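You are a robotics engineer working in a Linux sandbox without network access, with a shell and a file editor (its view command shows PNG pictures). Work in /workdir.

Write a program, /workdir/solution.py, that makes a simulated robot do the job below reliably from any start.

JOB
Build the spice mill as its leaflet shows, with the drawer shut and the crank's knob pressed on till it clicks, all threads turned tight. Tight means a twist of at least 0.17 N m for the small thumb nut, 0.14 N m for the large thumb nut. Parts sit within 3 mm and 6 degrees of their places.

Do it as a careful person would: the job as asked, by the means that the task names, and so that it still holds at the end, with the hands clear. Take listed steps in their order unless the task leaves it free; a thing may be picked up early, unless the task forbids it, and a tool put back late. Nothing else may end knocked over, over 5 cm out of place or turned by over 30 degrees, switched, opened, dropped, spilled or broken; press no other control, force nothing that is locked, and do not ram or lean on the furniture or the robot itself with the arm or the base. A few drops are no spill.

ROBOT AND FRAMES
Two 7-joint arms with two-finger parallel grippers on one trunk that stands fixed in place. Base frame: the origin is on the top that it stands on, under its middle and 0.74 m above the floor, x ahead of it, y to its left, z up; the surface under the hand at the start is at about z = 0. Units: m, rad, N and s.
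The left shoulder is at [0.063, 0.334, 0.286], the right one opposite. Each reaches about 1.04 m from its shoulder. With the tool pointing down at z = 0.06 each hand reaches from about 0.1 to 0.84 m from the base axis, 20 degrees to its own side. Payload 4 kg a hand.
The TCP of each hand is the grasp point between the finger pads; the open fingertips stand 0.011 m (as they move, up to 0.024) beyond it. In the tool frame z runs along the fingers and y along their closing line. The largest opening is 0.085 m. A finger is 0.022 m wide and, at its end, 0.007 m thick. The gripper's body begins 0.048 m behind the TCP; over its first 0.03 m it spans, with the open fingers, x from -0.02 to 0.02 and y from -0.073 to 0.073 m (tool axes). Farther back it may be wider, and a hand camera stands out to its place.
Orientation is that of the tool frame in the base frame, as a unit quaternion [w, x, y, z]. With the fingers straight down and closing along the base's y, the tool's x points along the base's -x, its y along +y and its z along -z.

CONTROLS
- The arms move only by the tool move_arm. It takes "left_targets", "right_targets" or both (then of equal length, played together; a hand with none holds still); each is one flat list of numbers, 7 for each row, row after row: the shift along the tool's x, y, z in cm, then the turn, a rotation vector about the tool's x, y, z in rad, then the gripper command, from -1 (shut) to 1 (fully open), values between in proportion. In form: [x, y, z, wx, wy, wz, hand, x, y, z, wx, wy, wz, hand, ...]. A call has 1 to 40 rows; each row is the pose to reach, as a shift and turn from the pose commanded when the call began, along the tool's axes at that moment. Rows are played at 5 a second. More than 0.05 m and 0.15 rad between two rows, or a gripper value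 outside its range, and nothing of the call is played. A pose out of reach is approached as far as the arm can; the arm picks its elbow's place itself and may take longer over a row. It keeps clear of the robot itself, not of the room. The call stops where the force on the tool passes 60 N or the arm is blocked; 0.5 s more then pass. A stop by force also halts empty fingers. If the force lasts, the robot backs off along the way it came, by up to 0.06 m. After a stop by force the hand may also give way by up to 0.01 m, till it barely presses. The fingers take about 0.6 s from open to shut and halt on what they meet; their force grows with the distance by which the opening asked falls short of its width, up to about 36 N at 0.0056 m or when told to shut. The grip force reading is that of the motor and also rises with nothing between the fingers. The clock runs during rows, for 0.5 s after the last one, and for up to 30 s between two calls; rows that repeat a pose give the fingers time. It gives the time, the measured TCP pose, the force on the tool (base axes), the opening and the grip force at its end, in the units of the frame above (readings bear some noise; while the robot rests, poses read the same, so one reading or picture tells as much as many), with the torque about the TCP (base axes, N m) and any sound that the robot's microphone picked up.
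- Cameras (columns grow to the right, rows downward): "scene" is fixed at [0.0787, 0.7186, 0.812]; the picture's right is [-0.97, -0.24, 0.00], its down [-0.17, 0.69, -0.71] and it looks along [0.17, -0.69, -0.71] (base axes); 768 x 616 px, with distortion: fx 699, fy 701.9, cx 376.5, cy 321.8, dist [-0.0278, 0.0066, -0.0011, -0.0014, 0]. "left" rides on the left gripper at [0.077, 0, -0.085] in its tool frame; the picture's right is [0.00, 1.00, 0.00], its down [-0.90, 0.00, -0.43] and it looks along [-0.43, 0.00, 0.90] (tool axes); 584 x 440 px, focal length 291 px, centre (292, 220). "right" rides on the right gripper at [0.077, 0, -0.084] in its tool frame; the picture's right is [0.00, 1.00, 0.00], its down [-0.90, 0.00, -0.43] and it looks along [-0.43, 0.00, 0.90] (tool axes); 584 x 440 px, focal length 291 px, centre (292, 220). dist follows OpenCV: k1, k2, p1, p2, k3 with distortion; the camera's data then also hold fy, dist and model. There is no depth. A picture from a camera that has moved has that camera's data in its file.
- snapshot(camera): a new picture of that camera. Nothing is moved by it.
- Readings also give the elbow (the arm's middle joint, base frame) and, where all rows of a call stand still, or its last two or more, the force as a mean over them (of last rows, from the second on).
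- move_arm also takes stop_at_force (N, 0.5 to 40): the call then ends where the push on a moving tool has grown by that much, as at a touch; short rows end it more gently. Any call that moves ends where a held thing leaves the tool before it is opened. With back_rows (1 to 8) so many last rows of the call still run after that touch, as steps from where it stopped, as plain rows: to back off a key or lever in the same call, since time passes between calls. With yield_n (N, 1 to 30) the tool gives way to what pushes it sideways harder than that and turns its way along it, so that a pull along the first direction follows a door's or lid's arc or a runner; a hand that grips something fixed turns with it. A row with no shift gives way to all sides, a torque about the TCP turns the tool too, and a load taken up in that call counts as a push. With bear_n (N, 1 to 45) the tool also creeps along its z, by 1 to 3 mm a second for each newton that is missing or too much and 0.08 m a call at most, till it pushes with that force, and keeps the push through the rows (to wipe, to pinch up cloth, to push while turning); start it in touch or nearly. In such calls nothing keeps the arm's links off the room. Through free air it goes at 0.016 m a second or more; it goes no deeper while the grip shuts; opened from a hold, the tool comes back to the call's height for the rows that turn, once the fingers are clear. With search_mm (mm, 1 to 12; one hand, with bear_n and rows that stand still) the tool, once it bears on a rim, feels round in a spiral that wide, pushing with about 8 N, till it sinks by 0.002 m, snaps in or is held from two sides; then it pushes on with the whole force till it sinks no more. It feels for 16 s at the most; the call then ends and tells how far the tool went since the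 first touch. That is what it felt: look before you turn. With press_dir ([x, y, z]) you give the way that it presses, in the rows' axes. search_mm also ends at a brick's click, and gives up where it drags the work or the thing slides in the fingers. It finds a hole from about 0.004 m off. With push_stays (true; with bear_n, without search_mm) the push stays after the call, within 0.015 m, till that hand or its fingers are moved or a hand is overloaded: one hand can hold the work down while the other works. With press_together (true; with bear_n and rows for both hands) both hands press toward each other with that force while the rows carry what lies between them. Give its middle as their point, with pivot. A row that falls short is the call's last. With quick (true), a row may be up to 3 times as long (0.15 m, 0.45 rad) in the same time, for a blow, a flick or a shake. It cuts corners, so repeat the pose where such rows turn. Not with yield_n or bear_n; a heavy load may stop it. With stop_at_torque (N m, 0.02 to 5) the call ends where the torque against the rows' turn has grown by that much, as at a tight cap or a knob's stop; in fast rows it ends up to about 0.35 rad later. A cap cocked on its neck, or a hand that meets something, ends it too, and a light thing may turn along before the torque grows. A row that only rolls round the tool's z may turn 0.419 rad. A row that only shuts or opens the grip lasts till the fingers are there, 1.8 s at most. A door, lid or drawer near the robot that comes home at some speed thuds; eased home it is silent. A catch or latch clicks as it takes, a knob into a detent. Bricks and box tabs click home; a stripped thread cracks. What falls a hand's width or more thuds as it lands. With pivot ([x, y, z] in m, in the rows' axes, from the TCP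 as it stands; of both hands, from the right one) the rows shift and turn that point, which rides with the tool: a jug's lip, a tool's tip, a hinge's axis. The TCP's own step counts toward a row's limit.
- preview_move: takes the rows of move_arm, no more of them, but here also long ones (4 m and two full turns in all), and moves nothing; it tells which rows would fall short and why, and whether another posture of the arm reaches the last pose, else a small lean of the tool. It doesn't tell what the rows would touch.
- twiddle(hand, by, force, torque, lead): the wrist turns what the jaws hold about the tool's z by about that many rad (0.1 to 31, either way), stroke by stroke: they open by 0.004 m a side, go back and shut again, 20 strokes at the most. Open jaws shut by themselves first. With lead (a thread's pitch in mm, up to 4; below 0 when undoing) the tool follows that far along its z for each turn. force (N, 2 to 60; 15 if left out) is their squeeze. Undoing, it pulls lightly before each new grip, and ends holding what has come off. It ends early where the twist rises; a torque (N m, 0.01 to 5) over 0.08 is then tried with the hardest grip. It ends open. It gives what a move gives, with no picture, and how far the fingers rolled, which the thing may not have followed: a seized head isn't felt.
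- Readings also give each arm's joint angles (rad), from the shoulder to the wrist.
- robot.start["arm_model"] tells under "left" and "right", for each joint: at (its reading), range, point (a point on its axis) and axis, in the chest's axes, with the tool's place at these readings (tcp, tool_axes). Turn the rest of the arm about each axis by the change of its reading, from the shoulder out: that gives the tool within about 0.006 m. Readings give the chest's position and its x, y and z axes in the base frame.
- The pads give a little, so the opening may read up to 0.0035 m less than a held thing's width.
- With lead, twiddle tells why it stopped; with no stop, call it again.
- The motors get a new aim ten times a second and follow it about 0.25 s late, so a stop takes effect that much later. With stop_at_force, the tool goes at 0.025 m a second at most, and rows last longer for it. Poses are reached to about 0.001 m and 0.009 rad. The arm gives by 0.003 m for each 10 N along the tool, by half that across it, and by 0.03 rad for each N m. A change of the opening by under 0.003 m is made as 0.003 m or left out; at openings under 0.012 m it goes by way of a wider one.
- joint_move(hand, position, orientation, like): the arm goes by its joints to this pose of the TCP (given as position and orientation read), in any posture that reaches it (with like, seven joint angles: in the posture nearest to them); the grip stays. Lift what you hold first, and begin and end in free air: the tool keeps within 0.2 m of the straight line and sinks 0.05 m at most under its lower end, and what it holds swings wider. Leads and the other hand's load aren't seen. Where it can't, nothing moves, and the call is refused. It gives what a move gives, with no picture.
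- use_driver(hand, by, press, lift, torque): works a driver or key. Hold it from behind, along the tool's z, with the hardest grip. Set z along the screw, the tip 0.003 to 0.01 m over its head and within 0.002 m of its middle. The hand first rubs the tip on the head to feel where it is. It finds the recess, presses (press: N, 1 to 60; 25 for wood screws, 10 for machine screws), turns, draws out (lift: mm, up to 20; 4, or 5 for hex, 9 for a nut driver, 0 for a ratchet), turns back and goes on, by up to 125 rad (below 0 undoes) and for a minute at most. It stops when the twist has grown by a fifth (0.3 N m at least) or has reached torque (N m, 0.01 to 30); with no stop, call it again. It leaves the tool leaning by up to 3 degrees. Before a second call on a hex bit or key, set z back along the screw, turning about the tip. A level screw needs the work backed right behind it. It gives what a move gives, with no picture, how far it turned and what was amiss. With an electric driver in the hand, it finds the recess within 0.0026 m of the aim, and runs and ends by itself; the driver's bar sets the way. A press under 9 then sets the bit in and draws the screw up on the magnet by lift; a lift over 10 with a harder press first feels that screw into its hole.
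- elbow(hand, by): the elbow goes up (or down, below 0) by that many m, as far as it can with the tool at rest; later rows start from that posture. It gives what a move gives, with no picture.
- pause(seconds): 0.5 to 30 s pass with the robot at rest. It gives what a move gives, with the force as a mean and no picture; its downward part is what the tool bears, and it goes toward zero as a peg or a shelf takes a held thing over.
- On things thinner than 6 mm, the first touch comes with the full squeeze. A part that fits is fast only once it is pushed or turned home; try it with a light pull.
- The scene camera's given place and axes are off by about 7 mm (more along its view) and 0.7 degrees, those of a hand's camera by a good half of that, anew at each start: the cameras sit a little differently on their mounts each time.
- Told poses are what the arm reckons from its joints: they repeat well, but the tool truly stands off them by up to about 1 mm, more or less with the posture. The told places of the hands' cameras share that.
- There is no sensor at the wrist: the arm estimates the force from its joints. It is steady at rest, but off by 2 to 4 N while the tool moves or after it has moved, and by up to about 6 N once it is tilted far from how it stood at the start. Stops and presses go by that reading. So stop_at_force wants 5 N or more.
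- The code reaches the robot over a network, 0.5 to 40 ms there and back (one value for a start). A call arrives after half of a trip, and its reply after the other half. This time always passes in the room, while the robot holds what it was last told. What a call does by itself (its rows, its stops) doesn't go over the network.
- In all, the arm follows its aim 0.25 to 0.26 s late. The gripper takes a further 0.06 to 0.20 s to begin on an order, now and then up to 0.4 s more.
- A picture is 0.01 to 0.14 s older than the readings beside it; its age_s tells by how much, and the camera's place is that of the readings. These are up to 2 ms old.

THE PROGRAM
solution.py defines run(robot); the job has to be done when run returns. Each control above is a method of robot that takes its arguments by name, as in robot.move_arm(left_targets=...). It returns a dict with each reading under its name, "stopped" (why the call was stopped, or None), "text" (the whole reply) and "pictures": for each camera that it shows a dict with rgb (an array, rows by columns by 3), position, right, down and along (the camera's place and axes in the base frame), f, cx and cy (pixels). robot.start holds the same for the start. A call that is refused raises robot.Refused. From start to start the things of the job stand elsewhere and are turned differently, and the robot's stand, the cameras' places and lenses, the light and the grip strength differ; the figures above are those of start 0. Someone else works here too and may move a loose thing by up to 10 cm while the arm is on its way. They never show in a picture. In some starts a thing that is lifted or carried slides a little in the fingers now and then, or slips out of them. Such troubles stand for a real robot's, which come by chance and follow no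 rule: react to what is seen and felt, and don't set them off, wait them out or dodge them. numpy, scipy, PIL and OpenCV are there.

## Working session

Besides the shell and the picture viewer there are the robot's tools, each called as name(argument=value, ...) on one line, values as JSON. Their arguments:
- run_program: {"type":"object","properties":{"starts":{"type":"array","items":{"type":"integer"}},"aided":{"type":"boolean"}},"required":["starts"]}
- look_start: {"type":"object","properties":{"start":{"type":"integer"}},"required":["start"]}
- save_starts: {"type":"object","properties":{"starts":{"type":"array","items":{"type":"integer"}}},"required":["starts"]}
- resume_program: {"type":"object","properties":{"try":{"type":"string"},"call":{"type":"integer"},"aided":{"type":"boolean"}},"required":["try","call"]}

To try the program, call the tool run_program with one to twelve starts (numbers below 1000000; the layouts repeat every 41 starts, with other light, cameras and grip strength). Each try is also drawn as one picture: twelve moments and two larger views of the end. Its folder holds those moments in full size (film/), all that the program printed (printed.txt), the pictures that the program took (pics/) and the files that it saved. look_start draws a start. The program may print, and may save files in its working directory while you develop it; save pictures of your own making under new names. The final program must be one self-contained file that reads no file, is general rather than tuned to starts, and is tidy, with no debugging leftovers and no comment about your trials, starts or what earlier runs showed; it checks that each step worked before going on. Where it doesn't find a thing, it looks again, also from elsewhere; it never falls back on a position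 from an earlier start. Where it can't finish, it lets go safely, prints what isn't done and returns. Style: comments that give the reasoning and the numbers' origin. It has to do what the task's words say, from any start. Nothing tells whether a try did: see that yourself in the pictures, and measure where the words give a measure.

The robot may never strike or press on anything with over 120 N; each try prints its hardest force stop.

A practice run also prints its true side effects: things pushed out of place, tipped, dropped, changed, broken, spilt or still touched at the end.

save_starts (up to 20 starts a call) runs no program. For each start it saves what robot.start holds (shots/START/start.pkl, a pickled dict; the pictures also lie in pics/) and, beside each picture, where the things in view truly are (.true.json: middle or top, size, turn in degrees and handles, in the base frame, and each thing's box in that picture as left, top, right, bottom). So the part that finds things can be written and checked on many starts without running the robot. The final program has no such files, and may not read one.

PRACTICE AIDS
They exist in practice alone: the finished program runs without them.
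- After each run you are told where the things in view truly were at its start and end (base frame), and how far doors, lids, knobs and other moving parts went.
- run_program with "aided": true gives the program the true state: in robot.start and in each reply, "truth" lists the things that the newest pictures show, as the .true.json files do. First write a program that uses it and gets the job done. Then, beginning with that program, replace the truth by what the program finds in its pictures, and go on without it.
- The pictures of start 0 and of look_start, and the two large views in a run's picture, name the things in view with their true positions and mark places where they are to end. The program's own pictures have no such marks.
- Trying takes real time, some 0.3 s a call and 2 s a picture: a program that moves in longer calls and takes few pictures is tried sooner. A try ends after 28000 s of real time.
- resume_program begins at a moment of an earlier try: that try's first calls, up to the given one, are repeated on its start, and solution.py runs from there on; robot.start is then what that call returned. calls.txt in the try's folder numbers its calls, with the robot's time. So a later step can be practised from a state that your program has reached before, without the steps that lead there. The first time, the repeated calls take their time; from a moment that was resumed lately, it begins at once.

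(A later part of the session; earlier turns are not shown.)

```bash
cd /workdir && cat src/50_plan.py
```

```text
# ---------------------------------------------------------------- reach
# The right arm does all the work. Its link lengths are those of robot.start['arm_model'].

SHOULDER = vec(0.06, -0.33, 0.286)
UPPER_ARM, FOREARM, HAND = 0.421, 0.314, 0.31


def posture(tool, shoulder=SHOULDER):
    """The joint angles that reach a pose with the elbow up; None if one is near its end.

    The wrist also has to stay off the shoulder's axis, and may be nearly straight only while it
    isn't twisted: else joints would whirl. Swung past 1.47 rad, the arm would near the mast.
    """
    reach = tool.p - HAND * tool.R[:, 2] - shoulder
    out, span = np.hypot(*reach[:2]), norm(reach)
    swing = np.arctan2(reach[1], reach[0])
    if not (0.252 < span < 0.72 and out > 0.14 and (swing < 1.47 or out < 0.24)):
        return None
    bend = np.arccos((span ** 2 - UPPER_ARM ** 2 - FOREARM ** 2) / (2 * UPPER_ARM * FOREARM))
    lift = np.arctan2(out, reach[2]) - np.arctan2(FOREARM * np.sin(bend),
                                                  UPPER_ARM + FOREARM * np.cos(bend))
    wrist = (rot_z(swing) @ rot_y(lift + bend)).T @ tool.R
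    twist, tip = -np.arctan2(wrist[1, 2], wrist[0, 2]), np.arccos(np.clip(wrist[2, 2], -1, 1))
    roll = np.arctan2(wrist[2, 1], wrist[2, 0])
    if abs(twist) < np.clip(6 * tip, 0.3, 2.2) and 0.03 < tip < 1.95 and abs(roll) < 2.92:
        return vec(swing, lift, 0, bend, twist, tip, roll)
    return None


def reachable(poses):
    """Whether the arm can go through these poses, without a joint leaping from one to the next."""
    joints = [posture(tool) for tool in poses]
    return all(q is not None for q in joints) and np.abs(np.diff(joints, axis=0)).max(initial=0) < 0.6


def glide(a, b, step=0.04, long_way=False):
    """Poses from a to b, a row apart; a level closing line stays level."""
    angles = angles_of(a)
    turn = wrap(angles_of(b) - angles)
    turn[0] -= long_way * np.copysign(2 * PI, turn[0])
    n = int(max(norm(b.p - a.p) / step, norm(turn) / 0.13) - 0.01) + 1
    return [tool_pose(a.p + s * (b.p - a.p), *(angles + s * turn)) for s in np.arange(1, n + 1) / n]


def upright(tool):
    return tool_pose(tool.p, tool.yaw)


def hub(scene, tool, hang=0.0):
    """The nearest pose over the table's open middle, where the hand may turn and cross.

    It is clear of the arms' columns, the leaflet and the counter, and so high that a load which
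    hangs `hang` under the TCP passes 4 cm over the finished mill.
    """
    x = np.clip(tool.p[0], 0.28, 0.45)
    side = np.sqrt(0.56 ** 2 - (x - SHOULDER[0]) ** 2)
    y = np.clip(tool.p[1], max(scene.counter + 0.12, SHOULDER[1] - side), SHOULDER[1] + side)
    # A leaning hand has its wrist farther out, and may have to come nearer to the shoulder.
    hubs = [Pose((x, SHOULDER[1] + share * (y - SHOULDER[1]), max(0.29, 0.25 + hang)), tool.R)
            for share in (1, 0.85, 0.7, 0.5)]
    return next((pose for pose in hubs if reachable([pose])), hubs[0])


def ways_up(scene, tool, hang=0.0):
    """Ways to the hub, best first: straight up as far as the arm's reach allows, then over.

    Each begins at the top of its rise. A step aside there leads round a column.
    """
    top = hub(scene, tool, hang)
    for aside, height in itertools.product((0, -0.05, 0.05), (0.2, 0.14, 0.09, 0.05, 0.02)):
        risen = tool.at_height(min(tool.p[2] + height, top.p[2]))
        via = risen.shifted((0, aside, 0))
        path = [risen] + bool(aside) * glide(risen, via) + glide(via, top)
        if reachable(glide(tool, risen) + path):
            yield path


# ---------------------------------------------------------------- room to move

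NEAR = 12 * MM      # what is farther off than this doesn't count


class Obstacle:
    """A convex body with all that lies under it: a hand clear of that can also come from above."""

    def __init__(self, points, owner=None):
        shadow = np.vstack([points, points * (1, 1, 0) - UP])
        self.planes, self.owner = Solid(shadow).planes, owner
        self.low, self.high = shadow.min(0) - NEAR, shadow.max(0) + NEAR

    def clearance(self, points):
        points = points[points[:, 2] < self.high[2]]
        points = points[((points > self.low) & (points < self.high)).all(1)]
        return (points @ self.planes[:, :3].T + self.planes[:, 3]).max(1).min(initial=NEAR)


def furniture(scene):
    """The robot's own columns and camera mast, the wall, the counter and what stands on it."""
    wall, counter = scene.wall / MM, scene.counter / MM
    return [circle(50, 700, 60, -330), circle(60, 900, 60, 330), circle(55, 110), circle(30, 900),
            box((wall, 2000), (-2000, 2000), [900]), box((-500, 2000), (-2000, counter), [172]),
            box((-500, 2000), (-2000, counter - 60), [420])]


class Grasp:
    """A pose at which the jaws close on a part, and how the part then sits in the hand."""

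    def __init__(self, hold, at, floor, yaw, lean, aside, part_pose):
        # A leaning pad dips one corner. That corner goes to `floor`, and the point `aside` from
        # the tip's middle toward it goes over `at`, so that a low part is still well covered.
        tool = tool_pose((0, 0, 0), yaw, lean)
        anchor = tool(vec(-np.sign(lean) * aside, 0, fingertip(hold.width)))
        height = floor + (PAD_HALF - aside) * abs(np.sin(lean))
        self.hold, self.tool = hold, tool.shifted(vec(at[0], at[1], height) - anchor)
        self.held = self.tool.inverse() * part_pose


LEANS = (0, 0.25, -0.25, 0.45, -0.45, 0.65, -0.65, 0.8, -0.8)


def grasps(kind, pose):
    """All ways to take a part that rests at `pose`."""
    bottom, axis = pose(kind.points)[:, 2].min(), pose.R[:, 2]
    if axis[2] > 0.9:
        return [Grasp(hold, pose(hold.at), bottom + hold.floor, yaw, lean,
                      min(6, 14 * abs(lean)) * MM, pose)
                for hold in kind.holds for lean in LEANS
                for yaw in (headings(24) if hold.sides is None else pose.yaw + hold.sides)]
    lying, found = axis[2] > -0.9, []
    yaws = np.arctan2(axis[1], axis[0]) + headings(2) if lying else headings(24)
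    for reading in [pose] + kind.reversible * [pose * Pose(kind.height * UP, rot_y(PI))]:
        at = reading(kind.waist.at)
        floor = max(bottom + kind.waist.floor, at[2] - PAD_HALF)
        found += [Grasp(kind.waist, at, floor, yaw, lean, min(11 if lying else 6, 14 * abs(lean)) * MM,
                        reading) for yaw in yaws for lean in LEANS + (0.92, -0.92)]
    return found


def tight_grasps(kind, pose, square_to):
    """Rough ways to take a part that is hemmed in, with little play and up to 6 mm off the pads' middle.

    A lying part is taken at any angle: the jaws turn it straight as they close.
    """
    points, axis, found = pose(kind.points), pose.R[:, 2], []
    bottom, at = points[:, 2].min(), pose(kind.middle)
    for yaw, offset in itertools.product(square_to + headings(36), spread(6 * MM, 6 * MM)):
        if abs(axis[2]) > 0.9:
            holds = [(hold.width, pose(hold.at), hold.floor) for hold in kind.holds if hold.sides is None]
        else:
            width = np.ptp(points @ heading(yaw + PI / 2))
            holds = [(width, at, max(1.5 * MM, at[2] - bottom - under))
                     for under in (PAD_HALF, 4 * MM) if width < 0.07]
        askew = abs(axis @ heading(yaw) * axis @ heading(yaw + PI / 2))
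        for width, middle, floor in holds:
            hold = Hold(width / MM, 0, spare=3, cost=2 * askew + 0.5 * bool(offset), rough=True)
            found += [Grasp(hold, middle + offset * heading(yaw), bottom + floor, yaw, lean, 0, pose)
                      for lean in LEANS]
    return found


class Move:
    """A plan to take a part by `grasp` to the pose `goal`, on a seat or on the table."""

    def __init__(self, part, grasp, goal, seat, cost, blockers):
        self.part, self.grasp, self.goal, self.seat = part, grasp, goal, seat
        self.cost, self.blockers = cost, blockers
        self.way_in = self.way_over = None

    @property
    def tool(self):
        return self.goal * self.grasp.held.inverse()


class Planner:
    """Weighs the ways to move one part among all the other things."""

    BLOCKED = 10    # the cost of a loose part that would have to be put aside first

    def __init__(self, scene, part=None):
        self.scene, self.part, self.known, self.ways = scene, part, {}, {}
        self.obstacles = [Obstacle(body, thing) for thing in scene.things(part) for body in thing.bodies]
        self.obstacles += [Obstacle(body) for body in furniture(scene)]
        self.obstacles += [Obstacle(stray, 'stray') for stray in scene.strays]
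        self.lows, self.highs = np.array([(o.low, o.high) for o in self.obstacles]).transpose(1, 0, 2)
        self.mill = [scene.mill] + [p for p in scene.parts if p.state == Part.MOUNTED]
        self.loose = scene.loose(part)

    def near(self, points):
        """(owner, clearance) of each obstacle near these points."""
        close = ((self.lows < points.max(0)) & (self.highs > points.min(0))).all(1)
        return [(o.owner, o.clearance(points)) for o in itertools.compress(self.obstacles, close)]

    def judge(self, spares):
        """(cost, loose parts in the way) from (owner, room to spare) pairs."""
        blockers = {owner for owner, spare in spares if spare < 0 and owner in self.loose}
        if any(spare < 0 and owner not in blockers and owner != 'stray' for owner, spare in spares):
            return np.inf, set()
        tightness = max((np.clip(1 - spare / (8 * MM), 0, 2) for _, spare in spares), default=0)
        return tightness + self.BLOCKED * len(blockers), blockers

    def hand_cost(self, tool, gap):
        """What it costs to have the hand here: (cost, loose parts in the way)."""
        key = (gap, *(tool.p / MM).round(), *tool.R.round(2).flat)
            self.known[key] = np.inf, set()
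            joints, hand = posture(tool), gripper(gap)
            body = tool(hand.body)
            if joints is not None and body[:, 2].min() > 8 * MM:
                # The fingers have to work close to the mill, whose place is known best.
                spares = [(owner, room - 2 * MM * (owner not in self.mill))
                          for owner, room in self.near(tool(hand.fingers))]
                spares += [(owner, room - 3 * MM) for owner, room in self.near(body)]
                cost, blockers = self.judge(spares)
                strain = 2 * max(abs(joints[6]) - 2.6, 0) + 2 * max(0.5 - joints[5], 0)
                # With the camera on the low side, it sees things at a grazing angle.
                lean = 0.5 * tilt_of(tool) + 0.3 * max(-lean_of(tool), 0)
                self.known[key] = cost + strain + lean, blockers

    def load_cost(self, pose):
        """What it costs to have the part here, leaving out the mill on which it is to go."""
        return self.judge([(owner, room - 2 * MM) for owner, room in self.near(pose(self.part.kind.filling))
                           if owner not in self.mill])

    def clear(self, tools, points):
        """Whether points that ride with the tool pass everything by 6 mm along a path."""
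        return all(room > 6 * MM or owner == 'stray'
                   for tool in tools for owner, room in self.near(tool(points)))

    def way_up(self, tool, points, hang=0.0):
        """The best of the `ways_up` on which these points are clear, or None."""
        return next((path for path in ways_up(self.scene, tool, hang) if self.clear(path[1:], points)), None)

    def way_in(self, tool, gap):
        """The poses from an upright hand at the hub down to over `tool`, or None."""
        path = self.way_up(tool, gripper(gap).points)
        turn = path and glide(path[-1], upright(path[-1]))
        return (path + turn)[::-1] if path and reachable(turn) else None

    def route(self, move):
        """Fill in the move's paths; says whether there are any."""
        grasp, load = move.grasp, move.grasp.held(self.part.kind.filling)
        points = np.vstack([gripper(grasp.hold.width).points, load])
        hang = max(-(load @ tool.R[2]).min() for tool in (grasp.tool, move.tool))
        if grasp not in self.ways:
            self.ways[grasp] = self.way_in(grasp.tool, grasp.hold.opening)
        move.way_in = self.ways[grasp]
        out = move.way_in and self.way_up(grasp.tool, points, hang)
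        back = out and self.way_up(move.tool, points, hang)
        for long_way in (False, True) if back else ():
            across = glide(out[-1], back[-1], long_way=long_way)
            if reachable(across) and self.clear(across, points):
                move.way_over = out + across + back[-2::-1]
                return True
        return False

    def moves(self, choice, goals, seat=None):
        """The moves by a grasp in `choice` to one of the (pose, cost) pairs in `goals`, best first."""
        part, found = self.part, []
        stages = seat.stages if seat else lambda goal: [goal]
        loads = [self.load_cost(stages(goal)[0]) for goal, _ in goals]
        for grasp in choice:
            hold, tool_at = grasp.hold, grasp.held.inverse()
            first = self.hand_cost(grasp.tool, hold.opening)
            if first[0] == np.inf:
                continue
            # A grasp that went wrong is the last to be tried again.
            shunned = 3 * sum(grasp.tool.angle_to(tool) < 0.5 for tool in part.failed)
            for (goal, extra), load in zip(goals, loads):
                tool = goal * tool_at
                if abs(tool.R[2, 1]) > 0.02 or abs(lean_of(tool)) > 1:
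                    continue
                if not seat:        # a part that was stood up may have to drop the last bit
                    drop = max(0.0, 1.4 * MM - tool(gripper(hold.width).fingers)[:, 2].min())
                    goal, extra = goal.raised(drop), extra + (drop / (8 * MM) if drop < 15 * MM else np.inf)
                elif not seat.allows(grasp, tool):
                    continue
                costs = [first, load] + [self.hand_cost(at * tool_at, hold.opening) for at in stages(goal)]
                cost = sum(c for c, _ in costs) + extra + hold.cost + shunned + 0.1 * abs(wrap(tool.yaw - grasp.tool.yaw))
                if cost < np.inf:
                    found.append(Move(part, grasp, goal, seat, cost, set().union(*(b for _, b in costs))))
        return filter(self.route, sorted(found, key=lambda move: move.cost)[:300])

    def to_seat(self, seat, pose=None):
        choice = grasps(self.part.kind, pose or self.part.pose)
        return next(self.moves(choice, [(goal, 0) for goal in seat.goals(self.scene)], seat), None)

    def free_places(self, shun):
        """The roomiest places on the table within easy reach, away from the points `shun`."""
        scene = self.scene
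        places = level_shifts(0.36, 0.02) + scene.mill.pose.p
        out = norm((places - SHOULDER)[:, :2])
        places = places[(np.abs(places[:, 0] - 0.36) < 0.16) & (out > 0.3) & (out < 0.6)
                        & (places[:, 1] > scene.counter + 0.1)]
        room = np.min([(places @ o.planes[:, :3].T + o.planes[:, 3]).max(1) for o in self.obstacles], axis=0)
        room = np.minimum(room, norm((places[:, None] - np.array(shun))[..., :2]).min(1) - 0.06)
        found = []
        while len(found) < 3:
            found.append(places[room.argmax()])
            room[norm(places - found[-1]) < 0.08] = -1
        return found

    def to_table(self, seat, shun):
        """The best move to a free place; best of all one from where the part can go on its seat."""
        kind, pose = self.part.kind, self.part.pose
        goals = [(Pose(place, rot_z(yaw)) * kind.resting(tilt), 0.2 * rank + abs(tilt - kind.tilts[0]))
                 for rank, place in enumerate(self.free_places(shun))
                 for tilt in kind.tilts for yaw in headings(12) + pose.yaw]
        best = self.best_to_go_on(self.moves(grasps(kind, pose), goals), seat)
        if best and not best.blockers:
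            return best
        choice = sorted(tight_grasps(kind, pose, self.scene.mill.pose.yaw),
                        key=lambda grasp: self.hand_cost(grasp.tool, grasp.hold.opening)[0] + grasp.hold.cost)
        return min(filter(None, [best, next(self.moves(choice[:60], goals), None)]),
                   key=lambda move: len(move.blockers), default=None)

    def best_to_go_on(self, moves, seat):
        """The first of these moves after which the part can go on its seat; failing that, the first."""
        kind, tried = self.part.kind, []
        for move in moves:
            goal = move.goal
            axis = 0 if kind.turns else 2       # only this axis tells two poses apart
            if not any(norm(goal.p - m.goal.p) < 0.02 and goal.R[:, axis] @ m.goal.R[:, axis] > 0.8 for m in tried):
                tried.append(move)
                onward = self.to_seat(seat, goal) if seat else move
                if onward and onward.blockers <= move.blockers:
                    return move
                if len(tried) == 12:
                    break
        return tried[0] if tried else None
```

```bash
cd /workdir && cat src/70_job.py
```

```text
# ---------------------------------------------------------------- the job

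class Job:
    """Builds the mill, one seat after the other."""

    TRIES = 12          # moves for one seat, those that only make room included
    LOOK = 0.06         # how far over a grasp the hand stops for a picture

    def __init__(self, robot):
        self.arm, self.scene = Arm(robot), Scene()
        self.move = None            # the move under way
        self.held = None            # the part's pose in the tool frame while it is in the hand
        self.seated, self.finished = {}, []

    def build(self):
        self.look_round()
        for seat in SEATS:
            if isinstance(seat, KnobSeat):
                self.persist(self.sight_crank, seat)
            self.persist(self.place, seat)
            self.persist(self.secure, seat)
            self.finished.append(seat)
        self.retreat()

    def persist(self, step, seat):
        """Repeat a step until it says that it is done, recovering from what goes wrong."""
        last = 'too much was in the way'
        for _ in range(self.TRIES):
            try:
                self.recover()
                if step(seat):
                    return
            except Mishap as mishap:
                last = mishap
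                self.note(mishap)
        raise Trouble(f'the {seat.kind.name} did not go on: {last}')

    # ---- looking

    def look(self):
        return View(self.arm.picture(), self.scene.camera, self.arm.gap)

    def look_from(self, x, y, yaw, z=0.3):
        """A picture with the hand upright and wide open, as near to this pose as it can stand."""
        out = vec(x, y, 0) - SHOULDER * (1, 1, 0)
        farthest = np.sqrt(0.7 ** 2 - (z + HAND - SHOULDER[2]) ** 2)
        place = SHOULDER * (1, 1, 0) + out / norm(out) * np.clip(norm(out), 0.2, farthest) + z * UP
        stands = (tool_pose(place, yaw + turn) for turn in (0, 0.15, -0.15, 0.3, -0.3))
        self.arm.jaws(0.085)
        self.arm.jump(next(tool for tool in stands if reachable([tool])))
        return self.look()

    def survey(self, turn=0.0):
        """Six pictures that cover the table: three that look ahead and three that look back."""
        y = self.scene.mill.pose.p[1]
        stands = [(0.48, 0.25, 0), (0.49, 0, 0), (0.47, -0.22, 0),
                  (0.25, -0.25, PI), (0.25, 0, PI), (0.24, 0.27, PI)]
        return [self.look_from(x, y + aside, yaw + turn) for x, aside, yaw in stands]

    def look_round(self):
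        """Find the mill, calibrate the camera on it, and find the room and the parts."""
        arm, scene = self.arm, self.scene
        arm.park_the_other()
        arm.jaws(0.085)
        views = [self.look()]
        for yaw in (0.6, -0.6, PI / 2, -PI / 2):
            if scene.find_mill(views[-1]):
                break
            views = [self.look_from(0.32, -0.28, yaw, z=0.42)]
        if not (scene.mill or scene.find_mill(views[-1])):
            raise Trouble('the mill is not to be seen')
        # The hand may start over the counter: it stays high until it is over the mill.
        views.append(self.look_from(*scene.mill.pose.p[:2], np.copysign(0.5, -arm.joints[6]), z=0.42))
        for turn in (0, 0.5):
            views += self.survey(turn)
            if scene.calibrate(views) and scene.find_room(views):
                break
        else:
            raise Trouble('the mill and its surroundings can not be made out')
        for part in scene.parts:
            scene.locate(part, None, views, scene.zone(LAID_OUT))
        scene.find_strays(views)

    def hunt(self, part, seat):
        """Look for a lost part: round its last place from three sides, then all over the table."""
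        scene, views = self.scene, []
        zone = scene.zone(LAID_OUT + 0.12)      # it may have been moved by 10 cm
        if part.pose:
            near = [np.clip((at - 0.17, at + 0.17), *ends) for at, ends in zip(part.middle, zone)]
            turn = -np.copysign(PI / 2, self.arm.joints[6])     # away from the wrist's nearer end
            for yaw in self.arm.pose.yaw + turn * np.arange(3):
                x, y, _ = part.middle - 0.08 * heading(yaw)
                x, y = np.clip(x, 0.22, 0.49), max(y, scene.counter + 0.13)
                views.append(self.look_from(x, y, yaw))
                if len(views) > 1 and scene.locate(part, seat, views, near, SEEN + DOUBT):
                    return True
        part.fell = True
        for turn in (0.3, -0.6):
            views += self.survey(turn)
            if scene.locate(part, seat, views, zone):
                return True
            part.refuted = []   # it may just have been hidden from the closer look
        return False

    # ---- putting a part on its seat

    def place(self, seat):
        """Make one move toward having a part on this seat; says whether it is there now."""
        for part in self.scene.parts:
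            # One that isn't needed yet may still turn up, once the table is emptier.
            if part.state == Part.LOST and (part.kind is seat.kind or not part.missed):
                part.missed = not self.hunt(part, seat)
                if part.kind is seat.kind and not part.missed and self.take_as_seated(part, seat):
                    return True
        self.carry_out(self.next_move(seat))
        return seat in self.seated

    def next_move(self, seat):
        """The move to the seat if it is free, else the move that makes it possible."""
        scene = self.scene
        parts = [part for part in scene.loose() if part.kind is seat.kind]
        if not parts:
            raise Trouble(f'the {seat.kind.name} is not to be found')
        direct = sorted(filter(None, (Planner(scene, part).to_seat(seat) for part in parts)),
                        key=lambda move: move.cost)
        if direct and not direct[0].blockers:
            return direct[0]
        return self.way_out([p for move in direct[:1] for p in scene.parts if p in move.blockers], parts, seat)

    def way_out(self, blockers, wanted=(), seat=None):
        """A move that puts one of these parts on a free place, or else one that is in their way."""
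        scene, queue = self.scene, [*blockers, *wanted]
        shun = [scene.mill.pose((x, 0, 0)) for x in (0, -0.08, -0.14)]
        for part in queue:
            move = Planner(scene, part).to_table(seat if part in wanted else None,
                                                 shun + [p.middle for p in wanted if p is not part])
            if move and not move.blockers:
                return move
            queue += [p for p in scene.parts if move and p in move.blockers and p not in queue]
        part = queue[0]     # perhaps it was mistaken, or is gone by now
        part.state = Part.LOST
        part.refuted.append(part.middle)
        raise Mishap(f'there is no way to take the {part.kind.name}')

    def carry_out(self, move):
        self.move = move
        if self.pick(move):
            self.arm.move(move.way_over)
            if not move.seat:
                self.set_down(move.goal)
            elif isinstance(move.seat, DrawerSeat):
                self.slide_in(move.seat, move.goal)
            else:
                self.thread_on(move.seat, move.goal)

    def pick(self, move):
        """Take the part after a close look; says no if that look showed it to be elsewhere."""
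        arm, scene, part, grasp = self.arm, self.scene, move.part, move.grasp
        arm.jump(move.way_in[0])
        arm.opening = grasp.hold.opening
        above = grasp.tool.at_height(min(grasp.tool.p[2] + self.LOOK, move.way_in[-1].p[2]))
        arm.move(move.way_in + glide(move.way_in[-1], above))
        view = self.look()
        scene.review(view, part)
        quality, pose = scene.refit(part, [view])
        if quality < SEEN:
            part.state = Part.LOST
            part.refuted.append(part.middle)
            part.failed.append(grasp.tool)
            return False
        if part.kind.turns == 0 and abs(pose.R[2, 2]) > 0.9:
            pose = Pose(pose.p, part.pose.R)
        tool, part.pose = pose * part.pose.inverse() * grasp.tool, pose
        arm.move([tool.at_height(above.p[2])])
        if arm.feel(tool, 10):
            raise Mishap('the fingers met something on their way down')
        arm.jaws(0)
        if not grasp.hold.least < arm.gap < grasp.hold.width + 1.5 * MM:
            raise Mishap('the jaws did not close on the part as they should')
        part.state, self.held = Part.HELD, arm.pose.inverse() * tool * grasp.held
        self.held.p[1] = grasp.held.p[1]        # the jaws have centred it
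        self.lift(0.02)
        return True

    def lift(self, height):
        self.arm.follow(glide(self.arm.aim, self.arm.aim.raised(height), 0.01))

    def holding(self):
        """The held part's pose now."""
        if self.arm.gap < self.move.grasp.hold.least:
            raise Slip('the jaws are empty')
        return self.arm.pose * self.held

    def take_aim(self, goal):
        """Hover with the part at `goal`, and see whether it has slid or swung in the fingers."""
        kind, others = self.move.part.kind, self.scene.things()
        self.arm.move([goal * self.held.inverse()])
        view, pose = self.look(), self.holding()
        side, middle = view.tool.R[:, 1], pose(kind.middle)
        pads = view.tool((fingertip(view.gap) - 5 * MM) * UP)
        # Its weight can swing it about the closing line, but only if its middle is well off that.
        lever = np.cross(middle - pads, -UP) @ side
        axis = side * np.sign(lever) * (abs(lever) > 0.015)
        swings = [pose.turned(angle * axis, pads) for angle in np.arange(0, 0.25, 0.03)]
        slides = -UP * np.arange(0, 10 * MM, MM)[:, None]
        scores = np.array([scan(kind, swung, slides, [view], [view.open]) for swung in swings])
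        i, j = np.unravel_index(scores.argmax(), scores.shape)
        # A part that looks 0.3 mm smaller than its model seems farther off. So the fit may also
        # move it along the line of sight, and sideways by the picture's error, but of all that
        # only the slide and the swing are believed.
        free = freedoms([2 * MM * UP, 0.3 * MM / kind.radius * (middle - view.eye.p),
                         0.5 * MM * np.cross(side, UP), 0.3 * MM * side])
        free = np.vstack([free, 0.03 * np.r_[np.cross(axis, middle - pads), axis]])
        fits = [fit(kind, start, [view], others, free, (3, 2, 1.5))
                for start in (pose, swings[i].shifted(slides[j]))]
        plain, moved = (match(kind, found, [view], others)[0] for found in fits)
        found = fits[int(moved > plain + 0.05)]
        change = np.r_[found(kind.middle) - middle, rot_vector(found.R @ pose.R.T)]
        slide, *_, swing = np.linalg.lstsq(free.T, change, rcond=None)[0] * (2 * MM, 0, 0, 0, 0.03)
        # The hand's own reckoning is good to 0.5 mm; the picture only counts where it is far off that.
        if max(plain, moved) > SEEN:
            pose = pose.turned(swing * (swing > 0.035) * axis, pads).raised(slide * (slide < -2.3 * MM))
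            self.held = view.tool.inverse() * pose

    def feed(self, seat, goal):
        """Move the held part on to `goal`: slowly where it can catch, feeling round if it does.

        Says whether something stopped it in the last stretch.
        """
        arm, start, way = self.arm, self.arm.aim, seat.way(self.scene)
        catches = seat.catches - seat.short

        def left():
            return (goal.p - self.holding().p) @ way

        def tool(distance):
            return aim.shifted(-way * distance) * self.held.inverse()

        aim, retries = goal, list(seat.retries)
        for _ in range(len(retries) + 2 * len(catches)):
            touched = arm.follow([tool(d) for d in feeding_steps(left(), catches)], stop_at_force=7)
            caught = left()
            if caught < min(4 * MM, catches.min() / 2):
                return touched
            if seat.spiral(caught):
                arm.bear(9, way=way, search_mm=seat.spiral(caught))
                if caught - left() < 1.5 * MM and way[2]:
                    arm.stir()
            if caught - left() > 1.5 * MM:      # past it: go on where the part has found its way
                aim = aim.shifted(self.holding().p + way * left() - aim.p)
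            elif caught < seat.snug:
                return True
            elif retries:       # back over the last catch, and offer it a little differently
                aim = goal * retries.pop(0)
                back = 4 * MM + max(left(), min(catches[catches > left() - 3 * MM], default=0))
                arm.move([arm.pose.shifted(way * (left() - back)), tool(back)])
            else:
                break
        arm.follow(glide(arm.aim, start, 0.01))
        raise Mishap(f'the {seat.kind.name} stays caught')

    def thread_on(self, seat, goal):
        """Lower the held part over its rod, stud or pin, and let it go there."""
        arm = self.arm
        self.take_aim(goal.raised(seat.hover()))
        if self.feed(seat, goal.raised(seat.short)) and seat.snug:
            arm.push_to(arm.aim.raised(goal.p[2] - self.holding().p[2] - 2 * MM))
        if seat.kind is CRANK:      # it went on as the square stood, and now turns that
            pose = self.holding()
            arm.move([arm.pose.turned(wrap(goal.yaw - pose.yaw) * UP, pose.p)])
        if isinstance(seat, KnobSeat):
            self.straighten_crank()
        if isinstance(seat, NutSeat):
            self.start_thread(seat)
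        self.let_go()
        self.check_seat(seat)

    def straighten_crank(self):
        """Lead the crank by the knob, within its square's play, to point along the mill."""
        mill, crank = self.scene.mill.pose, self.scene.crank
        x, y, _ = mill.inverse()(self.holding().p)
        turn = np.clip(-np.arctan2(x, -y), -0.07, 0.07) * UP
        self.arm.move([self.arm.pose.turned(turn, mill.p)])
        crank.pose = Pose(crank.pose.p, rot(turn) @ crank.pose.R)

    def start_thread(self, seat):
        """Give the nut its first turn in one grip, and try it with a light pull."""
        arm = self.arm
        for _ in range(2):
            arm.bear(4, [arm.pose * Pose(R=rot_z(seat.FIRST_TURN / 24 * i)) for i in range(1, 13)])
        if not arm.follow(glide(arm.aim, arm.aim.raised(6 * MM), 0.5 * MM), stop_at_force=8):
            arm.move(glide(arm.aim, self.move.tool.at_height(arm.aim.p[2] + 0.01), long_way=True))
            raise Mishap('the thread did not take')

    def slide_in(self, seat, goal):
        """Bring the drawer down in front of the mill and feed it in until it lies there by itself."""
        arm = self.arm
        self.take_aim(goal.raised(0.04))
        if arm.feel(goal * self.held.inverse(), 10):
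            raise Mishap('something stands in front of the mill')
        self.feed(seat, seat.stages(goal)[-1])
        arm.feel(arm.aim.raised(MM - seat.LIFT), 6)
        self.let_go()
        self.check_seat(seat)

    def set_down(self, goal):
        """Put the held part on the table."""
        tool, part = goal * self.held.inverse(), self.move.part
        self.arm.move([tool.raised(0.03)])
        if self.arm.feel(tool, 8):
            self.arm.bear(5)            # after a touch the hand backs off by some millimetres
        part.fell = bool(goal(part.kind.points)[:, 2].min() > 3 * MM)
        self.let_go()
        part.pose = goal.raised(-goal(part.kind.points)[:, 2].min())
        quality, pose = self.scene.refit(part, [self.look()])
        part.state, part.pose = (Part.LOOSE, pose) if quality > SEEN else (Part.LOST, part.pose)
        part.failed, part.refuted = [], []

    def let_go(self):
        """Open the jaws and rise until the camera sees the part."""
        part = self.move.part
        if self.held:
            part.pose = self.holding()
        part.state, self.held = Part.LOST, None     # until a picture shows it
        self.arm.jaws(self.move.grasp.hold.opening)
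        self.lift(0.02)
        self.arm.move([self.arm.aim.raised(0.03)])

    def check_seat(self, seat):
        """See whether the part that was just let go is on its seat."""
        part = self.move.part
        quality, pose = self.scene.along_seat(part, seat, [self.look()])
        part.fell = True
        if quality > SEEN:
            part.pose, part.state = pose, Part.LOOSE
            self.take_as_seated(part, seat)

    def take_as_seated(self, part, seat):
        """Count the part as mounted if the place where it was seen is this seat; says if it is."""
        home, way, pose = seat.pose(self.scene), seat.way(self.scene), part.pose
        short = (home.p - pose.p) @ way
        aside = norm(home.p - pose.p - short * way)
        if aside < 3 * MM and short < seat.slack and pose.R[2, 2] > 0.99:
            part.pose, part.state = Pose(home.p, pose.R), Part.MOUNTED
            self.seated[seat] = part
        return seat in self.seated

    # ---- pushing home

    def secure(self, seat):
        if isinstance(seat, DrawerSeat):
            return self.shut_drawer(seat)
        if isinstance(seat, NutSeat):
            return self.tighten(seat)
        if isinstance(seat, KnobSeat):
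            return self.press_knob(seat)
        return True

    def reach_for(self, part, tips, stances, gap=0):
        """Bring the fingertips over the first of these places, standing so that all are in reach.

        Gives the tool's poses for them, or None if something had to be put aside first.
        """
        planner, options = Planner(self.scene, part), []
        for angles in stances:
            tool = tool_pose((0, 0, 0), *angles)
            tools = [tool.shifted(tip - fingertip(gap) * tool.R[:, 2]) for tip in tips]
            costs, blockers = zip(*(planner.hand_cost(tool, gap) for tool in tools))
            options.append((sum(costs), set().union(*blockers), tools))
        for cost, blockers, tools in sorted(options, key=lambda option: option[0]):
            path = cost < np.inf and planner.way_in(tools[0], gap)
            if path and blockers:
                self.carry_out(self.way_out([p for p in self.scene.parts if p in blockers]))
                return None
            if path:
                self.arm.jump(path[0])
                self.arm.opening = gap
                self.arm.move(path + [tools[0].raised(0.045)])
                return tools
        raise Trouble(f'there is no way to reach the {part.kind.name}')

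    def shut_drawer(self, seat):
        """Push the drawer's knob with the pads' sides, gently and then firmly, until it is flush."""
        arm, scene, part = self.arm, self.scene, self.seated[seat]
        home, way = seat.pose(scene), seat.way(scene)
        shut = home(vec(-46, 0, 17) * MM) - way * PAD_HALF      # the tips pass the knob's middle by 4 mm
        stances = itertools.product(home.yaw + np.r_[spread(0.3, 0.15), PI + spread(0.3, 0.15)], [0], spread(0.8, 0.2))
        tools = self.reach_for(part, [shut - way * (seat.slack + 0.008), shut], stances)
        if not tools:
            return False
        start, end = tools
        if arm.feel(start, 10):
            raise Mishap('something stands in front of the drawer')
        for force in (12, 25, 40):
            arm.feel(end.shifted(way * (1 + 0.3 * force) * MM), force)
            if (arm.pose.p - end.p) @ way > -3 * MM:
                break
        arm.follow(glide(arm.aim, arm.aim.shifted(-0.02 * way), 0.01))
        arm.move([arm.aim.raised(0.08)])
        arm.jaws(0.06)
        if self.standing_off(seat) > 2 * MM:
            raise Mishap('the drawer is not shut')
        return True

    def standing_off(self, seat):
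        """How far a picture from here shows the part on this seat to be short of it."""
        scene, part = self.scene, self.seated[seat]
        shape = DRAWER_KNOB if part.kind is DRAWER else part.kind
        quality, pose = scene.along_seat(part, seat, [self.look()], shape)
        if quality < SEEN:
            raise Mishap(f'the {part.kind.name} is not to be seen on its seat')
        return (seat.pose(scene).p - pose.p) @ seat.way(scene)

    def tighten(self, seat):
        """Turn a nut down until the wrist feels the twist that is asked for."""
        arm, hold = self.arm, seat.kind.holds[0]
        tools = self.reach_for(self.seated[seat], [seat.pose(self.scene)(hold.floor * UP)],
                               [[yaw] for yaw in headings(24)], hold.opening)
        if not tools:
            return False
        if arm.feel(tools[0].raised(seat.short - MM), 10):
            raise Mishap('the fingers met something on their way down')
        tight = False
        for _ in range(4):      # a call lasts a minute and makes some 15 of the 33 rad that are left
            if not tight and arm.screw(25, seat.torque, seat.pitch):
                # The wrist's feel is good to 0.05 N m, so the nut gets more and is then tried again.
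                arm.screw(0.6, 1.6 * seat.torque, seat.pitch)
                tight = arm.screw(0.5, seat.torque, seat.pitch)
        self.lift(0.02)
        unwound = arm.pose * Pose(R=rot_z(0.6 * arm.joints[6]))     # from the wrist's end stop
        arm.move([unwound.at_height(tools[0].p[2] + 0.045)])
        if not tight or self.standing_off(seat) > 1.5 * MM:
            raise Mishap(f'the {seat.kind.name} is not tight')
        return True

    def sight_crank(self, seat):
        """See where the crank's pin is now: the large nut may have dragged the crank round."""
        scene, crank = self.scene, self.scene.crank
        x, y, _ = scene.mill.pose((0, -0.05, 0))
        views = [self.look_from(x - 0.05 * np.cos(yaw), y, yaw, z=0.29) for yaw in (0, PI)]
        poses = [crank.pose.turned(yaw * UP) for yaw in spread(PI, 0.02)]
        pose = max(poses, key=lambda pose: scan(CRANK, pose, np.zeros((1, 3)), views, [v.open for v in views]))
        swing = np.r_[np.cross(UP, pose(CRANK.middle) - pose.p), UP]       # about the rod
        pose = fit(CRANK, pose, views, scene.things(crank), 0.05 * swing[None], (3, 2, 1.5))
        if match(CRANK, pose, views, scene.things(crank))[0] < SEEN:
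            raise Mishap('the crank is not to be seen')
        crank.pose = Pose(crank.pose.p, pose.R)
        return True

    def press_knob(self, seat):
        """Press on the knob's top, harder and harder, until it clicks."""
        arm, part = self.arm, self.seated[seat]
        top = seat.pose(self.scene)(KNOB.height * UP)
        tools = self.reach_for(part, [top], [[yaw] for yaw in headings(24)])
        if not tools:
            return False
        arm.heard = ''
        arm.feel(tools[0].raised(-4 * MM), 6)
        for force in (20, 32, 45):
            if 'snap' not in arm.heard:
                arm.bear(force)
        self.lift(0.03)
        if 'snap' not in arm.heard:
            raise Trouble('the knob does not click')
        return True

    # ---- getting out of a mishap

    def note(self, mishap):
        """Learn from what went wrong."""
        if self.move:
            part = self.move.part
            if not isinstance(mishap, Slip):
                part.failed.append(self.move.grasp.tool)
            elif self.held:
                part.pose, part.state, part.fell = self.arm.pose * self.held, Part.LOST, True
                part.refuted, self.held = [], None

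    def recover(self):
        """Put a part that is still in the hand back where it came from, and go to the hub."""
        arm, move = self.arm, self.move
        if self.held:
            path = [move.grasp.tool] + move.way_over + [move.tool]
            here = min(range(len(path)), key=lambda i: norm(path[i].p - arm.pose.p) + 0.1 * path[i].angle_to(arm.pose))
            here = max(min(here, len(path) - 2), 1)
            if arm.wound_up and arm.pose.p[2] > 0.25:
                arm.jump(path[here].raised(0.05))   # on such a move the hand may sink by 0.05 m
            arm.move(path[here:0:-1])
            self.set_down(move.grasp.tool * move.grasp.held)
            move.part.failed.append(move.grasp.tool)
        elif move and arm.opening < move.grasp.hold.opening:
            arm.jaws(move.grasp.hold.opening)
        elif arm.gap < arm.opening - 3 * MM:    # a control that broke off has left the jaws shut
            arm.jaws(arm.opening)
        self.move = None
        self.retreat()

    def retreat(self):
        arm = self.arm
        if norm(hub(self.scene, arm.pose).p[2:] - arm.pose.p[2:]) > 0.005 or tilt_of(arm.pose) > 0.02:
            path = Planner(self.scene).way_up(arm.pose, gripper(arm.gap).points) or [arm.pose.raised(0.1)]
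            arm.move(path + glide(path[-1], upright(path[-1])))


def feeding_steps(distance, catches):
    """The distances from the goal at which rows end: 5 mm apart, but 1 mm near a catch or the goal."""
    steps = []
    while distance > 0:
        ahead = min(distance - catch for catch in [*catches, 0] if distance - catch > -3 * MM)
        distance -= np.clip(ahead - 5 * MM, MM, 5 * MM)
        steps.append(distance)
    return steps + [-0.5 * MM]


def run(robot):
    job = Job(robot)
    try:
        job.build()
    except (Trouble, Mishap) as trouble:
        print('Stopped:', trouble)
        print('Not done:', ', '.join(seat.kind.name for seat in SEATS if seat not in job.finished))
        with contextlib.suppress(Trouble, Mishap):
            if job.scene.counter is not None:
                job.recover()
        with contextlib.suppress(Mishap):
            if job.held:    # there was no way back: it is set down on whatever is under it
                job.arm.feel(job.arm.pose.at_height(0), 8)
                job.let_go()
```

```bash
cd /workdir && cat src/60_arm.py src/45_seats.py; cat t37.py t22.py
```

```text
# ---------------------------------------------------------------- the arm

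class Mishap(Exception):
    """Something went wrong that another try may put right."""


class Slip(Mishap):
    """The part has left the fingers."""


def hand_pose(reply, hand):
    w, x, y, z = reply[hand + '_orientation']
    return Pose(reply[hand + '_position'], Rotation.from_quat([x, y, z, w]).as_matrix())


def joint_target(tool, joints):
    """The arguments of joint_move for a pose and a posture."""
    x, y, z, w = Rotation.from_matrix(tool.R).as_quat().tolist()
    return {'position': tool.p.tolist(), 'orientation': [w, x, y, z], 'like': joints.tolist()}


class Arm:
    """The right arm. Rows count from the commanded pose, which `aim` keeps track of."""

    def __init__(self, robot):
        self.robot, self.reply = robot, robot.start
        self.aim, self.opening, self.heard = self.pose, 0.085, ''

    @property
    def pose(self):
        return hand_pose(self.reply, 'right')

    @property
    def gap(self):
        return self.reply['right_finger_gap']

    @property
    def joints(self):
        return self.reply['right_joint angles']

    @property
    def wound_up(self):
        """Whether rows have left the arm in a posture far from the one that plans count on."""
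        planned = posture(self.pose)
        return planned is None or np.abs(planned - self.joints).max() > 1.5

    def call(self, control, **arguments):
        """Use one of the robot's controls; gives why it stopped, or an empty string."""
        try:
            self.reply = getattr(self.robot, control)(**arguments)
        except self.robot.Refused as refusal:
            raise Mishap(f'{control} was refused: {refusal}') from refusal
        self.aim = self.pose
        self.heard += str(self.reply.get('heard') or '')
        stopped = self.reply['stopped'] or ''
        if 'left the tool' in stopped or 'shut on nothing' in stopped:
            raise Slip(stopped)
        return stopped

    def picture(self):
        return self.robot.snapshot(camera='right')['pictures']['right']

    def follow(self, poses, **options):
        """Play poses as rows, in as few calls as will do; says whether a touch ended them."""
        while poses:
            start, back = self.aim, self.aim.inverse()
            # A rotation vector is ambiguous near half a turn, so a call stays under that.
            n = next((i for i, pose in enumerate(poses[:40]) if start.angle_to(pose) > 2.5), 40)
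            part, poses = poses[:max(n, 1)], poses[max(n, 1):]
            rows = [np.r_[100 * step.p, rot_vector(step.R), self.opening / 0.0425 - 1]
                    for step in (back * pose for pose in part)]
            stopped = self.call('move_arm', right_targets=np.ravel(rows).tolist(), **options)
            if 'as much as was asked' in stopped:
                # The aim now lies on the rows' line, as far along as the tool got.
                nearest = min(part, key=lambda pose: norm(pose.p - self.pose.p))
                along = part[-1].p - ([start] + part)[-2].p
                along /= norm(along) + 1e-9
                self.aim = nearest.shifted(along * (along @ (self.pose.p - nearest.p)))
                return True
            if 'bear_n' not in options:
                if stopped:
                    raise Mishap(stopped)
                self.aim = part[-1]
        return False

    def move(self, poses):
        """Go through free air. Counting from the measured pose takes out what error there is."""
        for way in (poses, poses[-1:]):
            self.aim = self.pose
            rows = [row for a, b in zip([self.aim] + way, way) for row in glide(a, b)]
            self.follow(rows + rows[-1:])
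            if self.is_at(poses[-1]):
                return
            if norm(self.pose.p - poses[-1].p) > 0.02 or self.pose.angle_to(poses[-1]) > 0.2:
                break
        raise Mishap('the hand fell short')

    def is_at(self, tool):
        return norm(self.pose.p - tool.p) < 3.5 * MM and self.pose.angle_to(tool) < 0.03

    def feel(self, goal, force):
        """Go straight to `goal`, the last 6 mm slowly; says whether something stopped the hand."""
        along = goal.p - self.aim.p
        near = goal.shifted(-along * min(1, 6 * MM / (norm(along) + 1e-9)))
        return self.follow(glide(self.aim, near, 5 * MM) + glide(near, goal, 1.5 * MM), stop_at_force=force)

    def bear(self, force, poses=None, way=-UP, **options):
        """Creep on until the hand pushes with this force, while it stands or goes through poses."""
        self.aim = self.pose
        self.follow(poses or [self.aim] * 8, bear_n=force, press_dir=(way @ self.aim.R).tolist(), **options)

    def stir(self):
        """Bear down lightly and wobble twice round, to slide a part off a ledge on its rod."""
        here = self.pose
        rounds = [here.turned(0.012 * np.cross(heading(a), UP)).shifted(MM * heading(a))
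                  for a in np.arange(1, 17) * PI / 4]
        self.bear(7, rounds + [here])

    def push_to(self, goal):
        """Push toward `goal` with up to 45 N, for which the aim has to lead the hand by 15 mm."""
        if not self.follow(glide(self.aim, goal.raised(-15 * MM), 1.5 * MM), stop_at_force=40):
            self.follow([self.pose])    # ease off, or the hand would lunge when it lets go

    def screw(self, by, torque, pitch):
        """Turn on what is between the jaws; says whether the twist rose to `torque`."""
        stopped = self.call('twiddle', hand='right', by=by, force=15, torque=torque, lead=pitch)
        return 'torque asked for' in stopped

    def jaws(self, opening):
        self.opening = opening
        self.follow([self.aim])

    def jump(self, tool):
        """Take the hand from one hub to another by its joints.

        Rows let the elbow wander off over time; this brings it back up.
        """
        try:
            self.call('joint_move', hand='right', **joint_target(tool, posture(tool)))
        except Mishap:
            pass        # then rows have to do
        if not self.is_at(tool):
            ways = [glide(self.pose, tool, long_way=long_way) for long_way in (False, True)]
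            self.move(min(ways, key=lambda way: sum(posture(pose) is None for pose in way)))

    def park_the_other(self):
        """Swing the left arm out to the left, clear of the work and of the right arm."""
        for place, yaw in (((0.25, 0.6, 0.45), 0), ((0.12, 0.66, 0.45), 2.14), ((0.3, 0.6, 0.42), PI)):
            tool = tool_pose(place, yaw)
            try:
                self.call('joint_move', hand='left', **joint_target(tool, posture(tool, SHOULDER * (1, -1, 1))))
            except Mishap:
                continue
            if norm(hand_pose(self.reply, 'left').p - tool.p) < 0.05:
                return
        raise Trouble('the left arm can not be moved out of the way')


# ---------------------------------------------------------------- the leaflet

class Seat:
    """A part's place, in the mill's frame and in millimetres.

    catches: the heights at which the part, on its way down, can land on a tip or a shoulder.
    """

    short = 0.0         # how far short of the seat the part is let go or comes to rest
    slack = 2.5 * MM    # how far short of it a picture may then show it
    snug = 10 * MM      # a part that stops this near to it is a tight fit, and gets a firm push

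    retries = [Pose()]  # the offsets with which a part that stays caught is offered again

    def __init__(self, kind, y, z, catches, x=0, yaw=0.0):
        self.kind, self.local = kind, Pose(vec(x, y, z) * MM, rot_z(yaw))
        self.catches = (vec(*catches) - z) * MM     # as distances from the seat

    def pose(self, scene):
        return scene.mill.pose * self.local

    def way(self, scene):
        """The direction in which the part goes on."""
        return -UP

    def goals(self, scene):
        """The poses to which the hand may bring the part down."""
        return [self.pose(scene).turned(yaw * UP) for yaw in headings(self.kind.turns or 24)]

    def stages(self, goal):
        """The poses of the part at which the hand needs room."""
        return [goal]

    def allows(self, grasp, tool):
        return not grasp.hold.rough

    def hover(self):
        """How far over its goal the part waits, clear of the rod or stud."""
        tip = ROD_TOP - self.local.p[2] if abs(self.local.p[1]) < MM else self.catches.max()
        return tip + 0.012

    def spiral(self, distance):
        """How widely (mm) the hand may feel round with a part that is caught this far off."""
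        return 4 if distance > self.catches.max() - 3 * MM else 2


class HopperSeat(Seat):
    """The bridge has to take both studs at once; its holes find them from 1.5 mm off."""

    retries = [Pose(radius * MM * heading(angle), rot_z(yaw)) for radius, angle, yaw in (
        (0, 0, 0), (1.2, 0, 0), (1.2, 2.1, 0), (1.2, 4.2, 0), (0, 0, 0.014), (0, 0, -0.014),
        *((2, angle, 0) for angle in headings(6) + 0.5), (0, 0, 0.028), (0, 0, -0.028))]

    def spiral(self, distance):
        """Not near the tips: with one stud in and the other not, a push would wedge the bridge."""
        return 2 * (distance < self.catches.max() - 9 * MM)


class CrankSeat(Seat):
    """The crank's square hole has 0.5 mm and 0.07 rad of play, and no chamfer.

    The burr's square was set straight, but may have been turned since.
    """

    retries = [Pose(MM * heading(2.4 * i), rot_z(yaw)) for i, yaw in enumerate(
        sorted([0, *spread(0.04, 0.04), *spread(PI / 4, 0.07)], key=abs))]

    def spiral(self, distance):
        return 2


class DrawerSeat(Seat):
    """The drawer comes down in front of the mill, is fed in, let go and pushed shut."""

    AHEAD, LIFT = 94 * MM, 3 * MM       # the opening is 6 mm higher than the drawer
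    short, slack, snug = 38 * MM, 50 * MM, 0
    retries = [Pose(vec(0, y, z) * MM) for y, z in (    # it has 0.5 mm of play to each side
        (-0.7, 0), (0.7, 0), (0, 3), (-1.5, -1), (1.5, -1), (0, 6))]

    def __init__(self):
        super().__init__(DRAWER, 0, 12.5, (), x=-10)
        self.catches = vec(86, 76) * MM                 # the edge of the mill's foot, and its front

    def way(self, scene):
        return scene.mill.pose.R[:, 0]

    def goals(self, scene):
        return [self.pose(scene) * Pose((-self.AHEAD, 0, self.LIFT))]

    def stages(self, goal):
        return [goal, goal * Pose((self.AHEAD - self.short, 0, 0))]

    def spiral(self, distance):
        return 3


class NutSeat(Seat):
    """A thumb nut comes to rest on the thread's start and is screwed down from there."""

    FIRST_TURN = 4.8    # rad, made in one grip: enough for the thread to take
    slack, snug = 10 * MM, 0

    def __init__(self, kind, y, z, tip, rests_at, pitch, torque):
        super().__init__(kind, y, z, [tip])
        self.short, self.pitch, self.torque = (rests_at - z) * MM, pitch, torque

    def allows(self, grasp, tool):
        """The wrist turns the nut, so it must stand upright and have that turn in hand."""
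        joints = posture(tool)
        return not grasp.hold.rough and abs(lean_of(tool)) < 0.03 and joints is not None and joints[6] > self.FIRST_TURN - 2.9


class KnobSeat(Seat):
    """The knob goes on the crank's pin, wherever the play of its square has left the crank."""

    short, slack, snug = 4 * MM, 8 * MM, 0      # it slides on freely up to its catch

    def __init__(self):
        super().__init__(KNOB, 0, 7.7, [27.5], x=85)

    def pose(self, scene):
        return scene.crank.pose * self.local

    def hover(self):
        return self.catches.max() + 0.012


# The leaflet's steps in their order. Each thread ends in a small ledge, 12.7 mm under its tip.
SEATS = [
    DrawerSeat(),
    Seat(LOWER_BURR, 0, 66.3, [202.7, 190]),
    Seat(BUSH, 0, 80.3, [202.7, 190]),
    Seat(UPPER_BURR, 0, 81, [202.7, 190, 104.7]),
    Seat(PILLAR, -78, 66.3, [129.6, 116.9]),
    Seat(PILLAR, 78, 66.3, [129.6, 116.9]),
    Seat(RING, 0, 66.3, [97, 80.3]),
    HopperSeat(HOPPER, 0, 102.5, [129.6, 116.9], yaw=PI / 2),
    Seat(WASHER, -78, 110.6, [129.6, 116.9]),
    Seat(WASHER, 78, 110.6, [129.6, 116.9]),
    NutSeat(SMALL_NUT, -78, 118.5, tip=129.6, rests_at=124.5, pitch=1.0, torque=0.17),
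    NutSeat(SMALL_NUT, 78, 118.5, tip=129.6, rests_at=124.5, pitch=1.0, torque=0.17),
    Seat(LID, 0, 142, [183, 166, 147.5]),
    CrankSeat(CRANK, 0, 166, [183], yaw=-PI / 2),
    Seat(COLLAR, 0, 183, [202.7, 190]),
    NutSeat(LARGE_NUT, 0, 191.5, tip=202.7, rests_at=199.6, pitch=1.25, torque=0.14),
    KnobSeat()]
exec(open('lib.py').read())
import collections
f=sorted(glob.glob('runs/027_start19/c*.pkl'))[-1];S=scene_from(pickle.load(open(f,'rb')));print(f)
k=part_of(S,'knob');k.state=Part.LOOSE
for pose in (k.pose,Pose((.327,-.186,0),rot_z(np.radians(147)))*KNOB.resting(PI/2)):
  k.pose=pose;print(k.middle,k.pose.R[:,2])
  P=Planner(S,k)
  c=collections.Counter()
  for x in grasps(KNOB,k.pose):
    if posture(x.tool) is None: c['reach']+=1;continue
    h=P.hand_cost(x.tool,x.hold.opening)
    c['ok' if h[0]<np.inf else 'hit']+=1
    if h[0]<np.inf: print('ok',round(x.tool.yaw,2),round(lean_of(x.tool),2),x.hold.rough,h[0],P.way_in(x.tool,x.hold.opening) is not None)
    elif abs(lean_of(x.tool))<.3:
        hand=gripper(x.hold.opening);F=min(P.near(x.tool(hand.fingers)),key=lambda a:a[1],default=(0,1));B=min(P.near(x.tool(hand.body)),key=lambda a:a[1],default=(0,1))
        nm=lambda o:getattr(getattr(o,'shape',None),'name','mill' if o is S.mill else str(o))
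        if min(F[1],B[1])>-.004: print(round(x.tool.yaw,2),round(lean_of(x.tool),2),round(x.hold.width*1e3),nm(F[0]),round(F[1]*1e3,1),nm(B[0]),round(B[1]*1e3,1))
  print(c)
exec(open('lib.py').read())
M=pickle.load(open('v/mills.pkl','rb'));M[38]=(vec(.395,-.55,0),0)
LF={**pickle.load(open('v/leaf0.pkl','rb')),**pickle.load(open('v/leaf20.pkl','rb'))}
def scene_of(k,rng):
    S=Scene();p,yaw=M[k];S.mill=Thing(MILL,Pose(p,rot_z(yaw)));S.counter=p[1]-0.382
    (q,L),kn=LF[k];S.leaflet=Thing(LEAFLET,L);S.parts=[Part(t.shape,t.pose) for t in truth(k)]
    if kn and kn[0]>.35: S.parts.append(Part(KNOB,kn[1]))
    for kind in KINDS:
        while sum(p.kind is kind for p in S.parts)<kind.count:
            P=Part(kind,Pose((rng.uniform(.08,.55),p[1]+rng.uniform(-.33,.35),0),rot_z(rng.uniform(0,7)))*kind.resting(kind.tilts[0]))
            if all(o.clearance(P.pose(kind.points))>0.0119 for o in Planner(S).obstacles) and min(norm(q.middle-P.middle)-q.kind.radius for q in S.parts)>.035: S.parts.append(P);P.made=1
    S.crank=part_of(S,"crank");return S
def dry(S,k):
    J=Job.__new__(Job);J.scene=S;out=[];t0=time.time();tm=0
    for seat in SEATS:
        for n in range(8):
            t=time.time()
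            try: m=J.next_move(seat)
            except (Trouble,Mishap) as e:
                ps=[p for p in S.parts if p.kind is seat.kind and p.state!=Part.MOUNTED];p=ps[0]
                out.append(f'!!{seat.kind.name}{"*" if hasattr(p,"made") else ""} {np.round(p.middle[:2],3)}');p.pose=seat.pose(S);p.state=Part.MOUNTED;break
            tm=max(tm,time.time()-t)
            m.part.pose=m.goal
            if m.seat:
                m.part.pose=seat.pose(S);m.part.state=Part.MOUNTED
                if m.cost>3.2 or V: out.append(f'{seat.kind.name[:7]}(c{m.cost:.1f} l{lean_of(m.grasp.tool):.2f} y{m.tool.yaw:.1f}'+(f' h{m.grasp.hold.width*1e3:.0f})' if seat.kind is DRAWER else ')'))
                break
            m.part.pose=m.goal.raised(-m.goal(m.part.kind.points)[:,2].min())
            out.append(f'>{m.part.kind.name[:9]}')
        else: out.append('!!LOOP')
    if V or len(out)>4 or '!!' in ''.join(out) or '(' in ''.join(out): print(k,np.round(S.mill.pose.p[:2],2),' '.join(out),'| %.0fs max %.0f'%(time.time()-t0,tm),flush=True)
V=False
if __name__=='__main__':
    V=len(sys.argv)==2
    for k in map(int,sys.argv[1:]): dry(scene_of(k,np.random.default_rng(k)),k)
```

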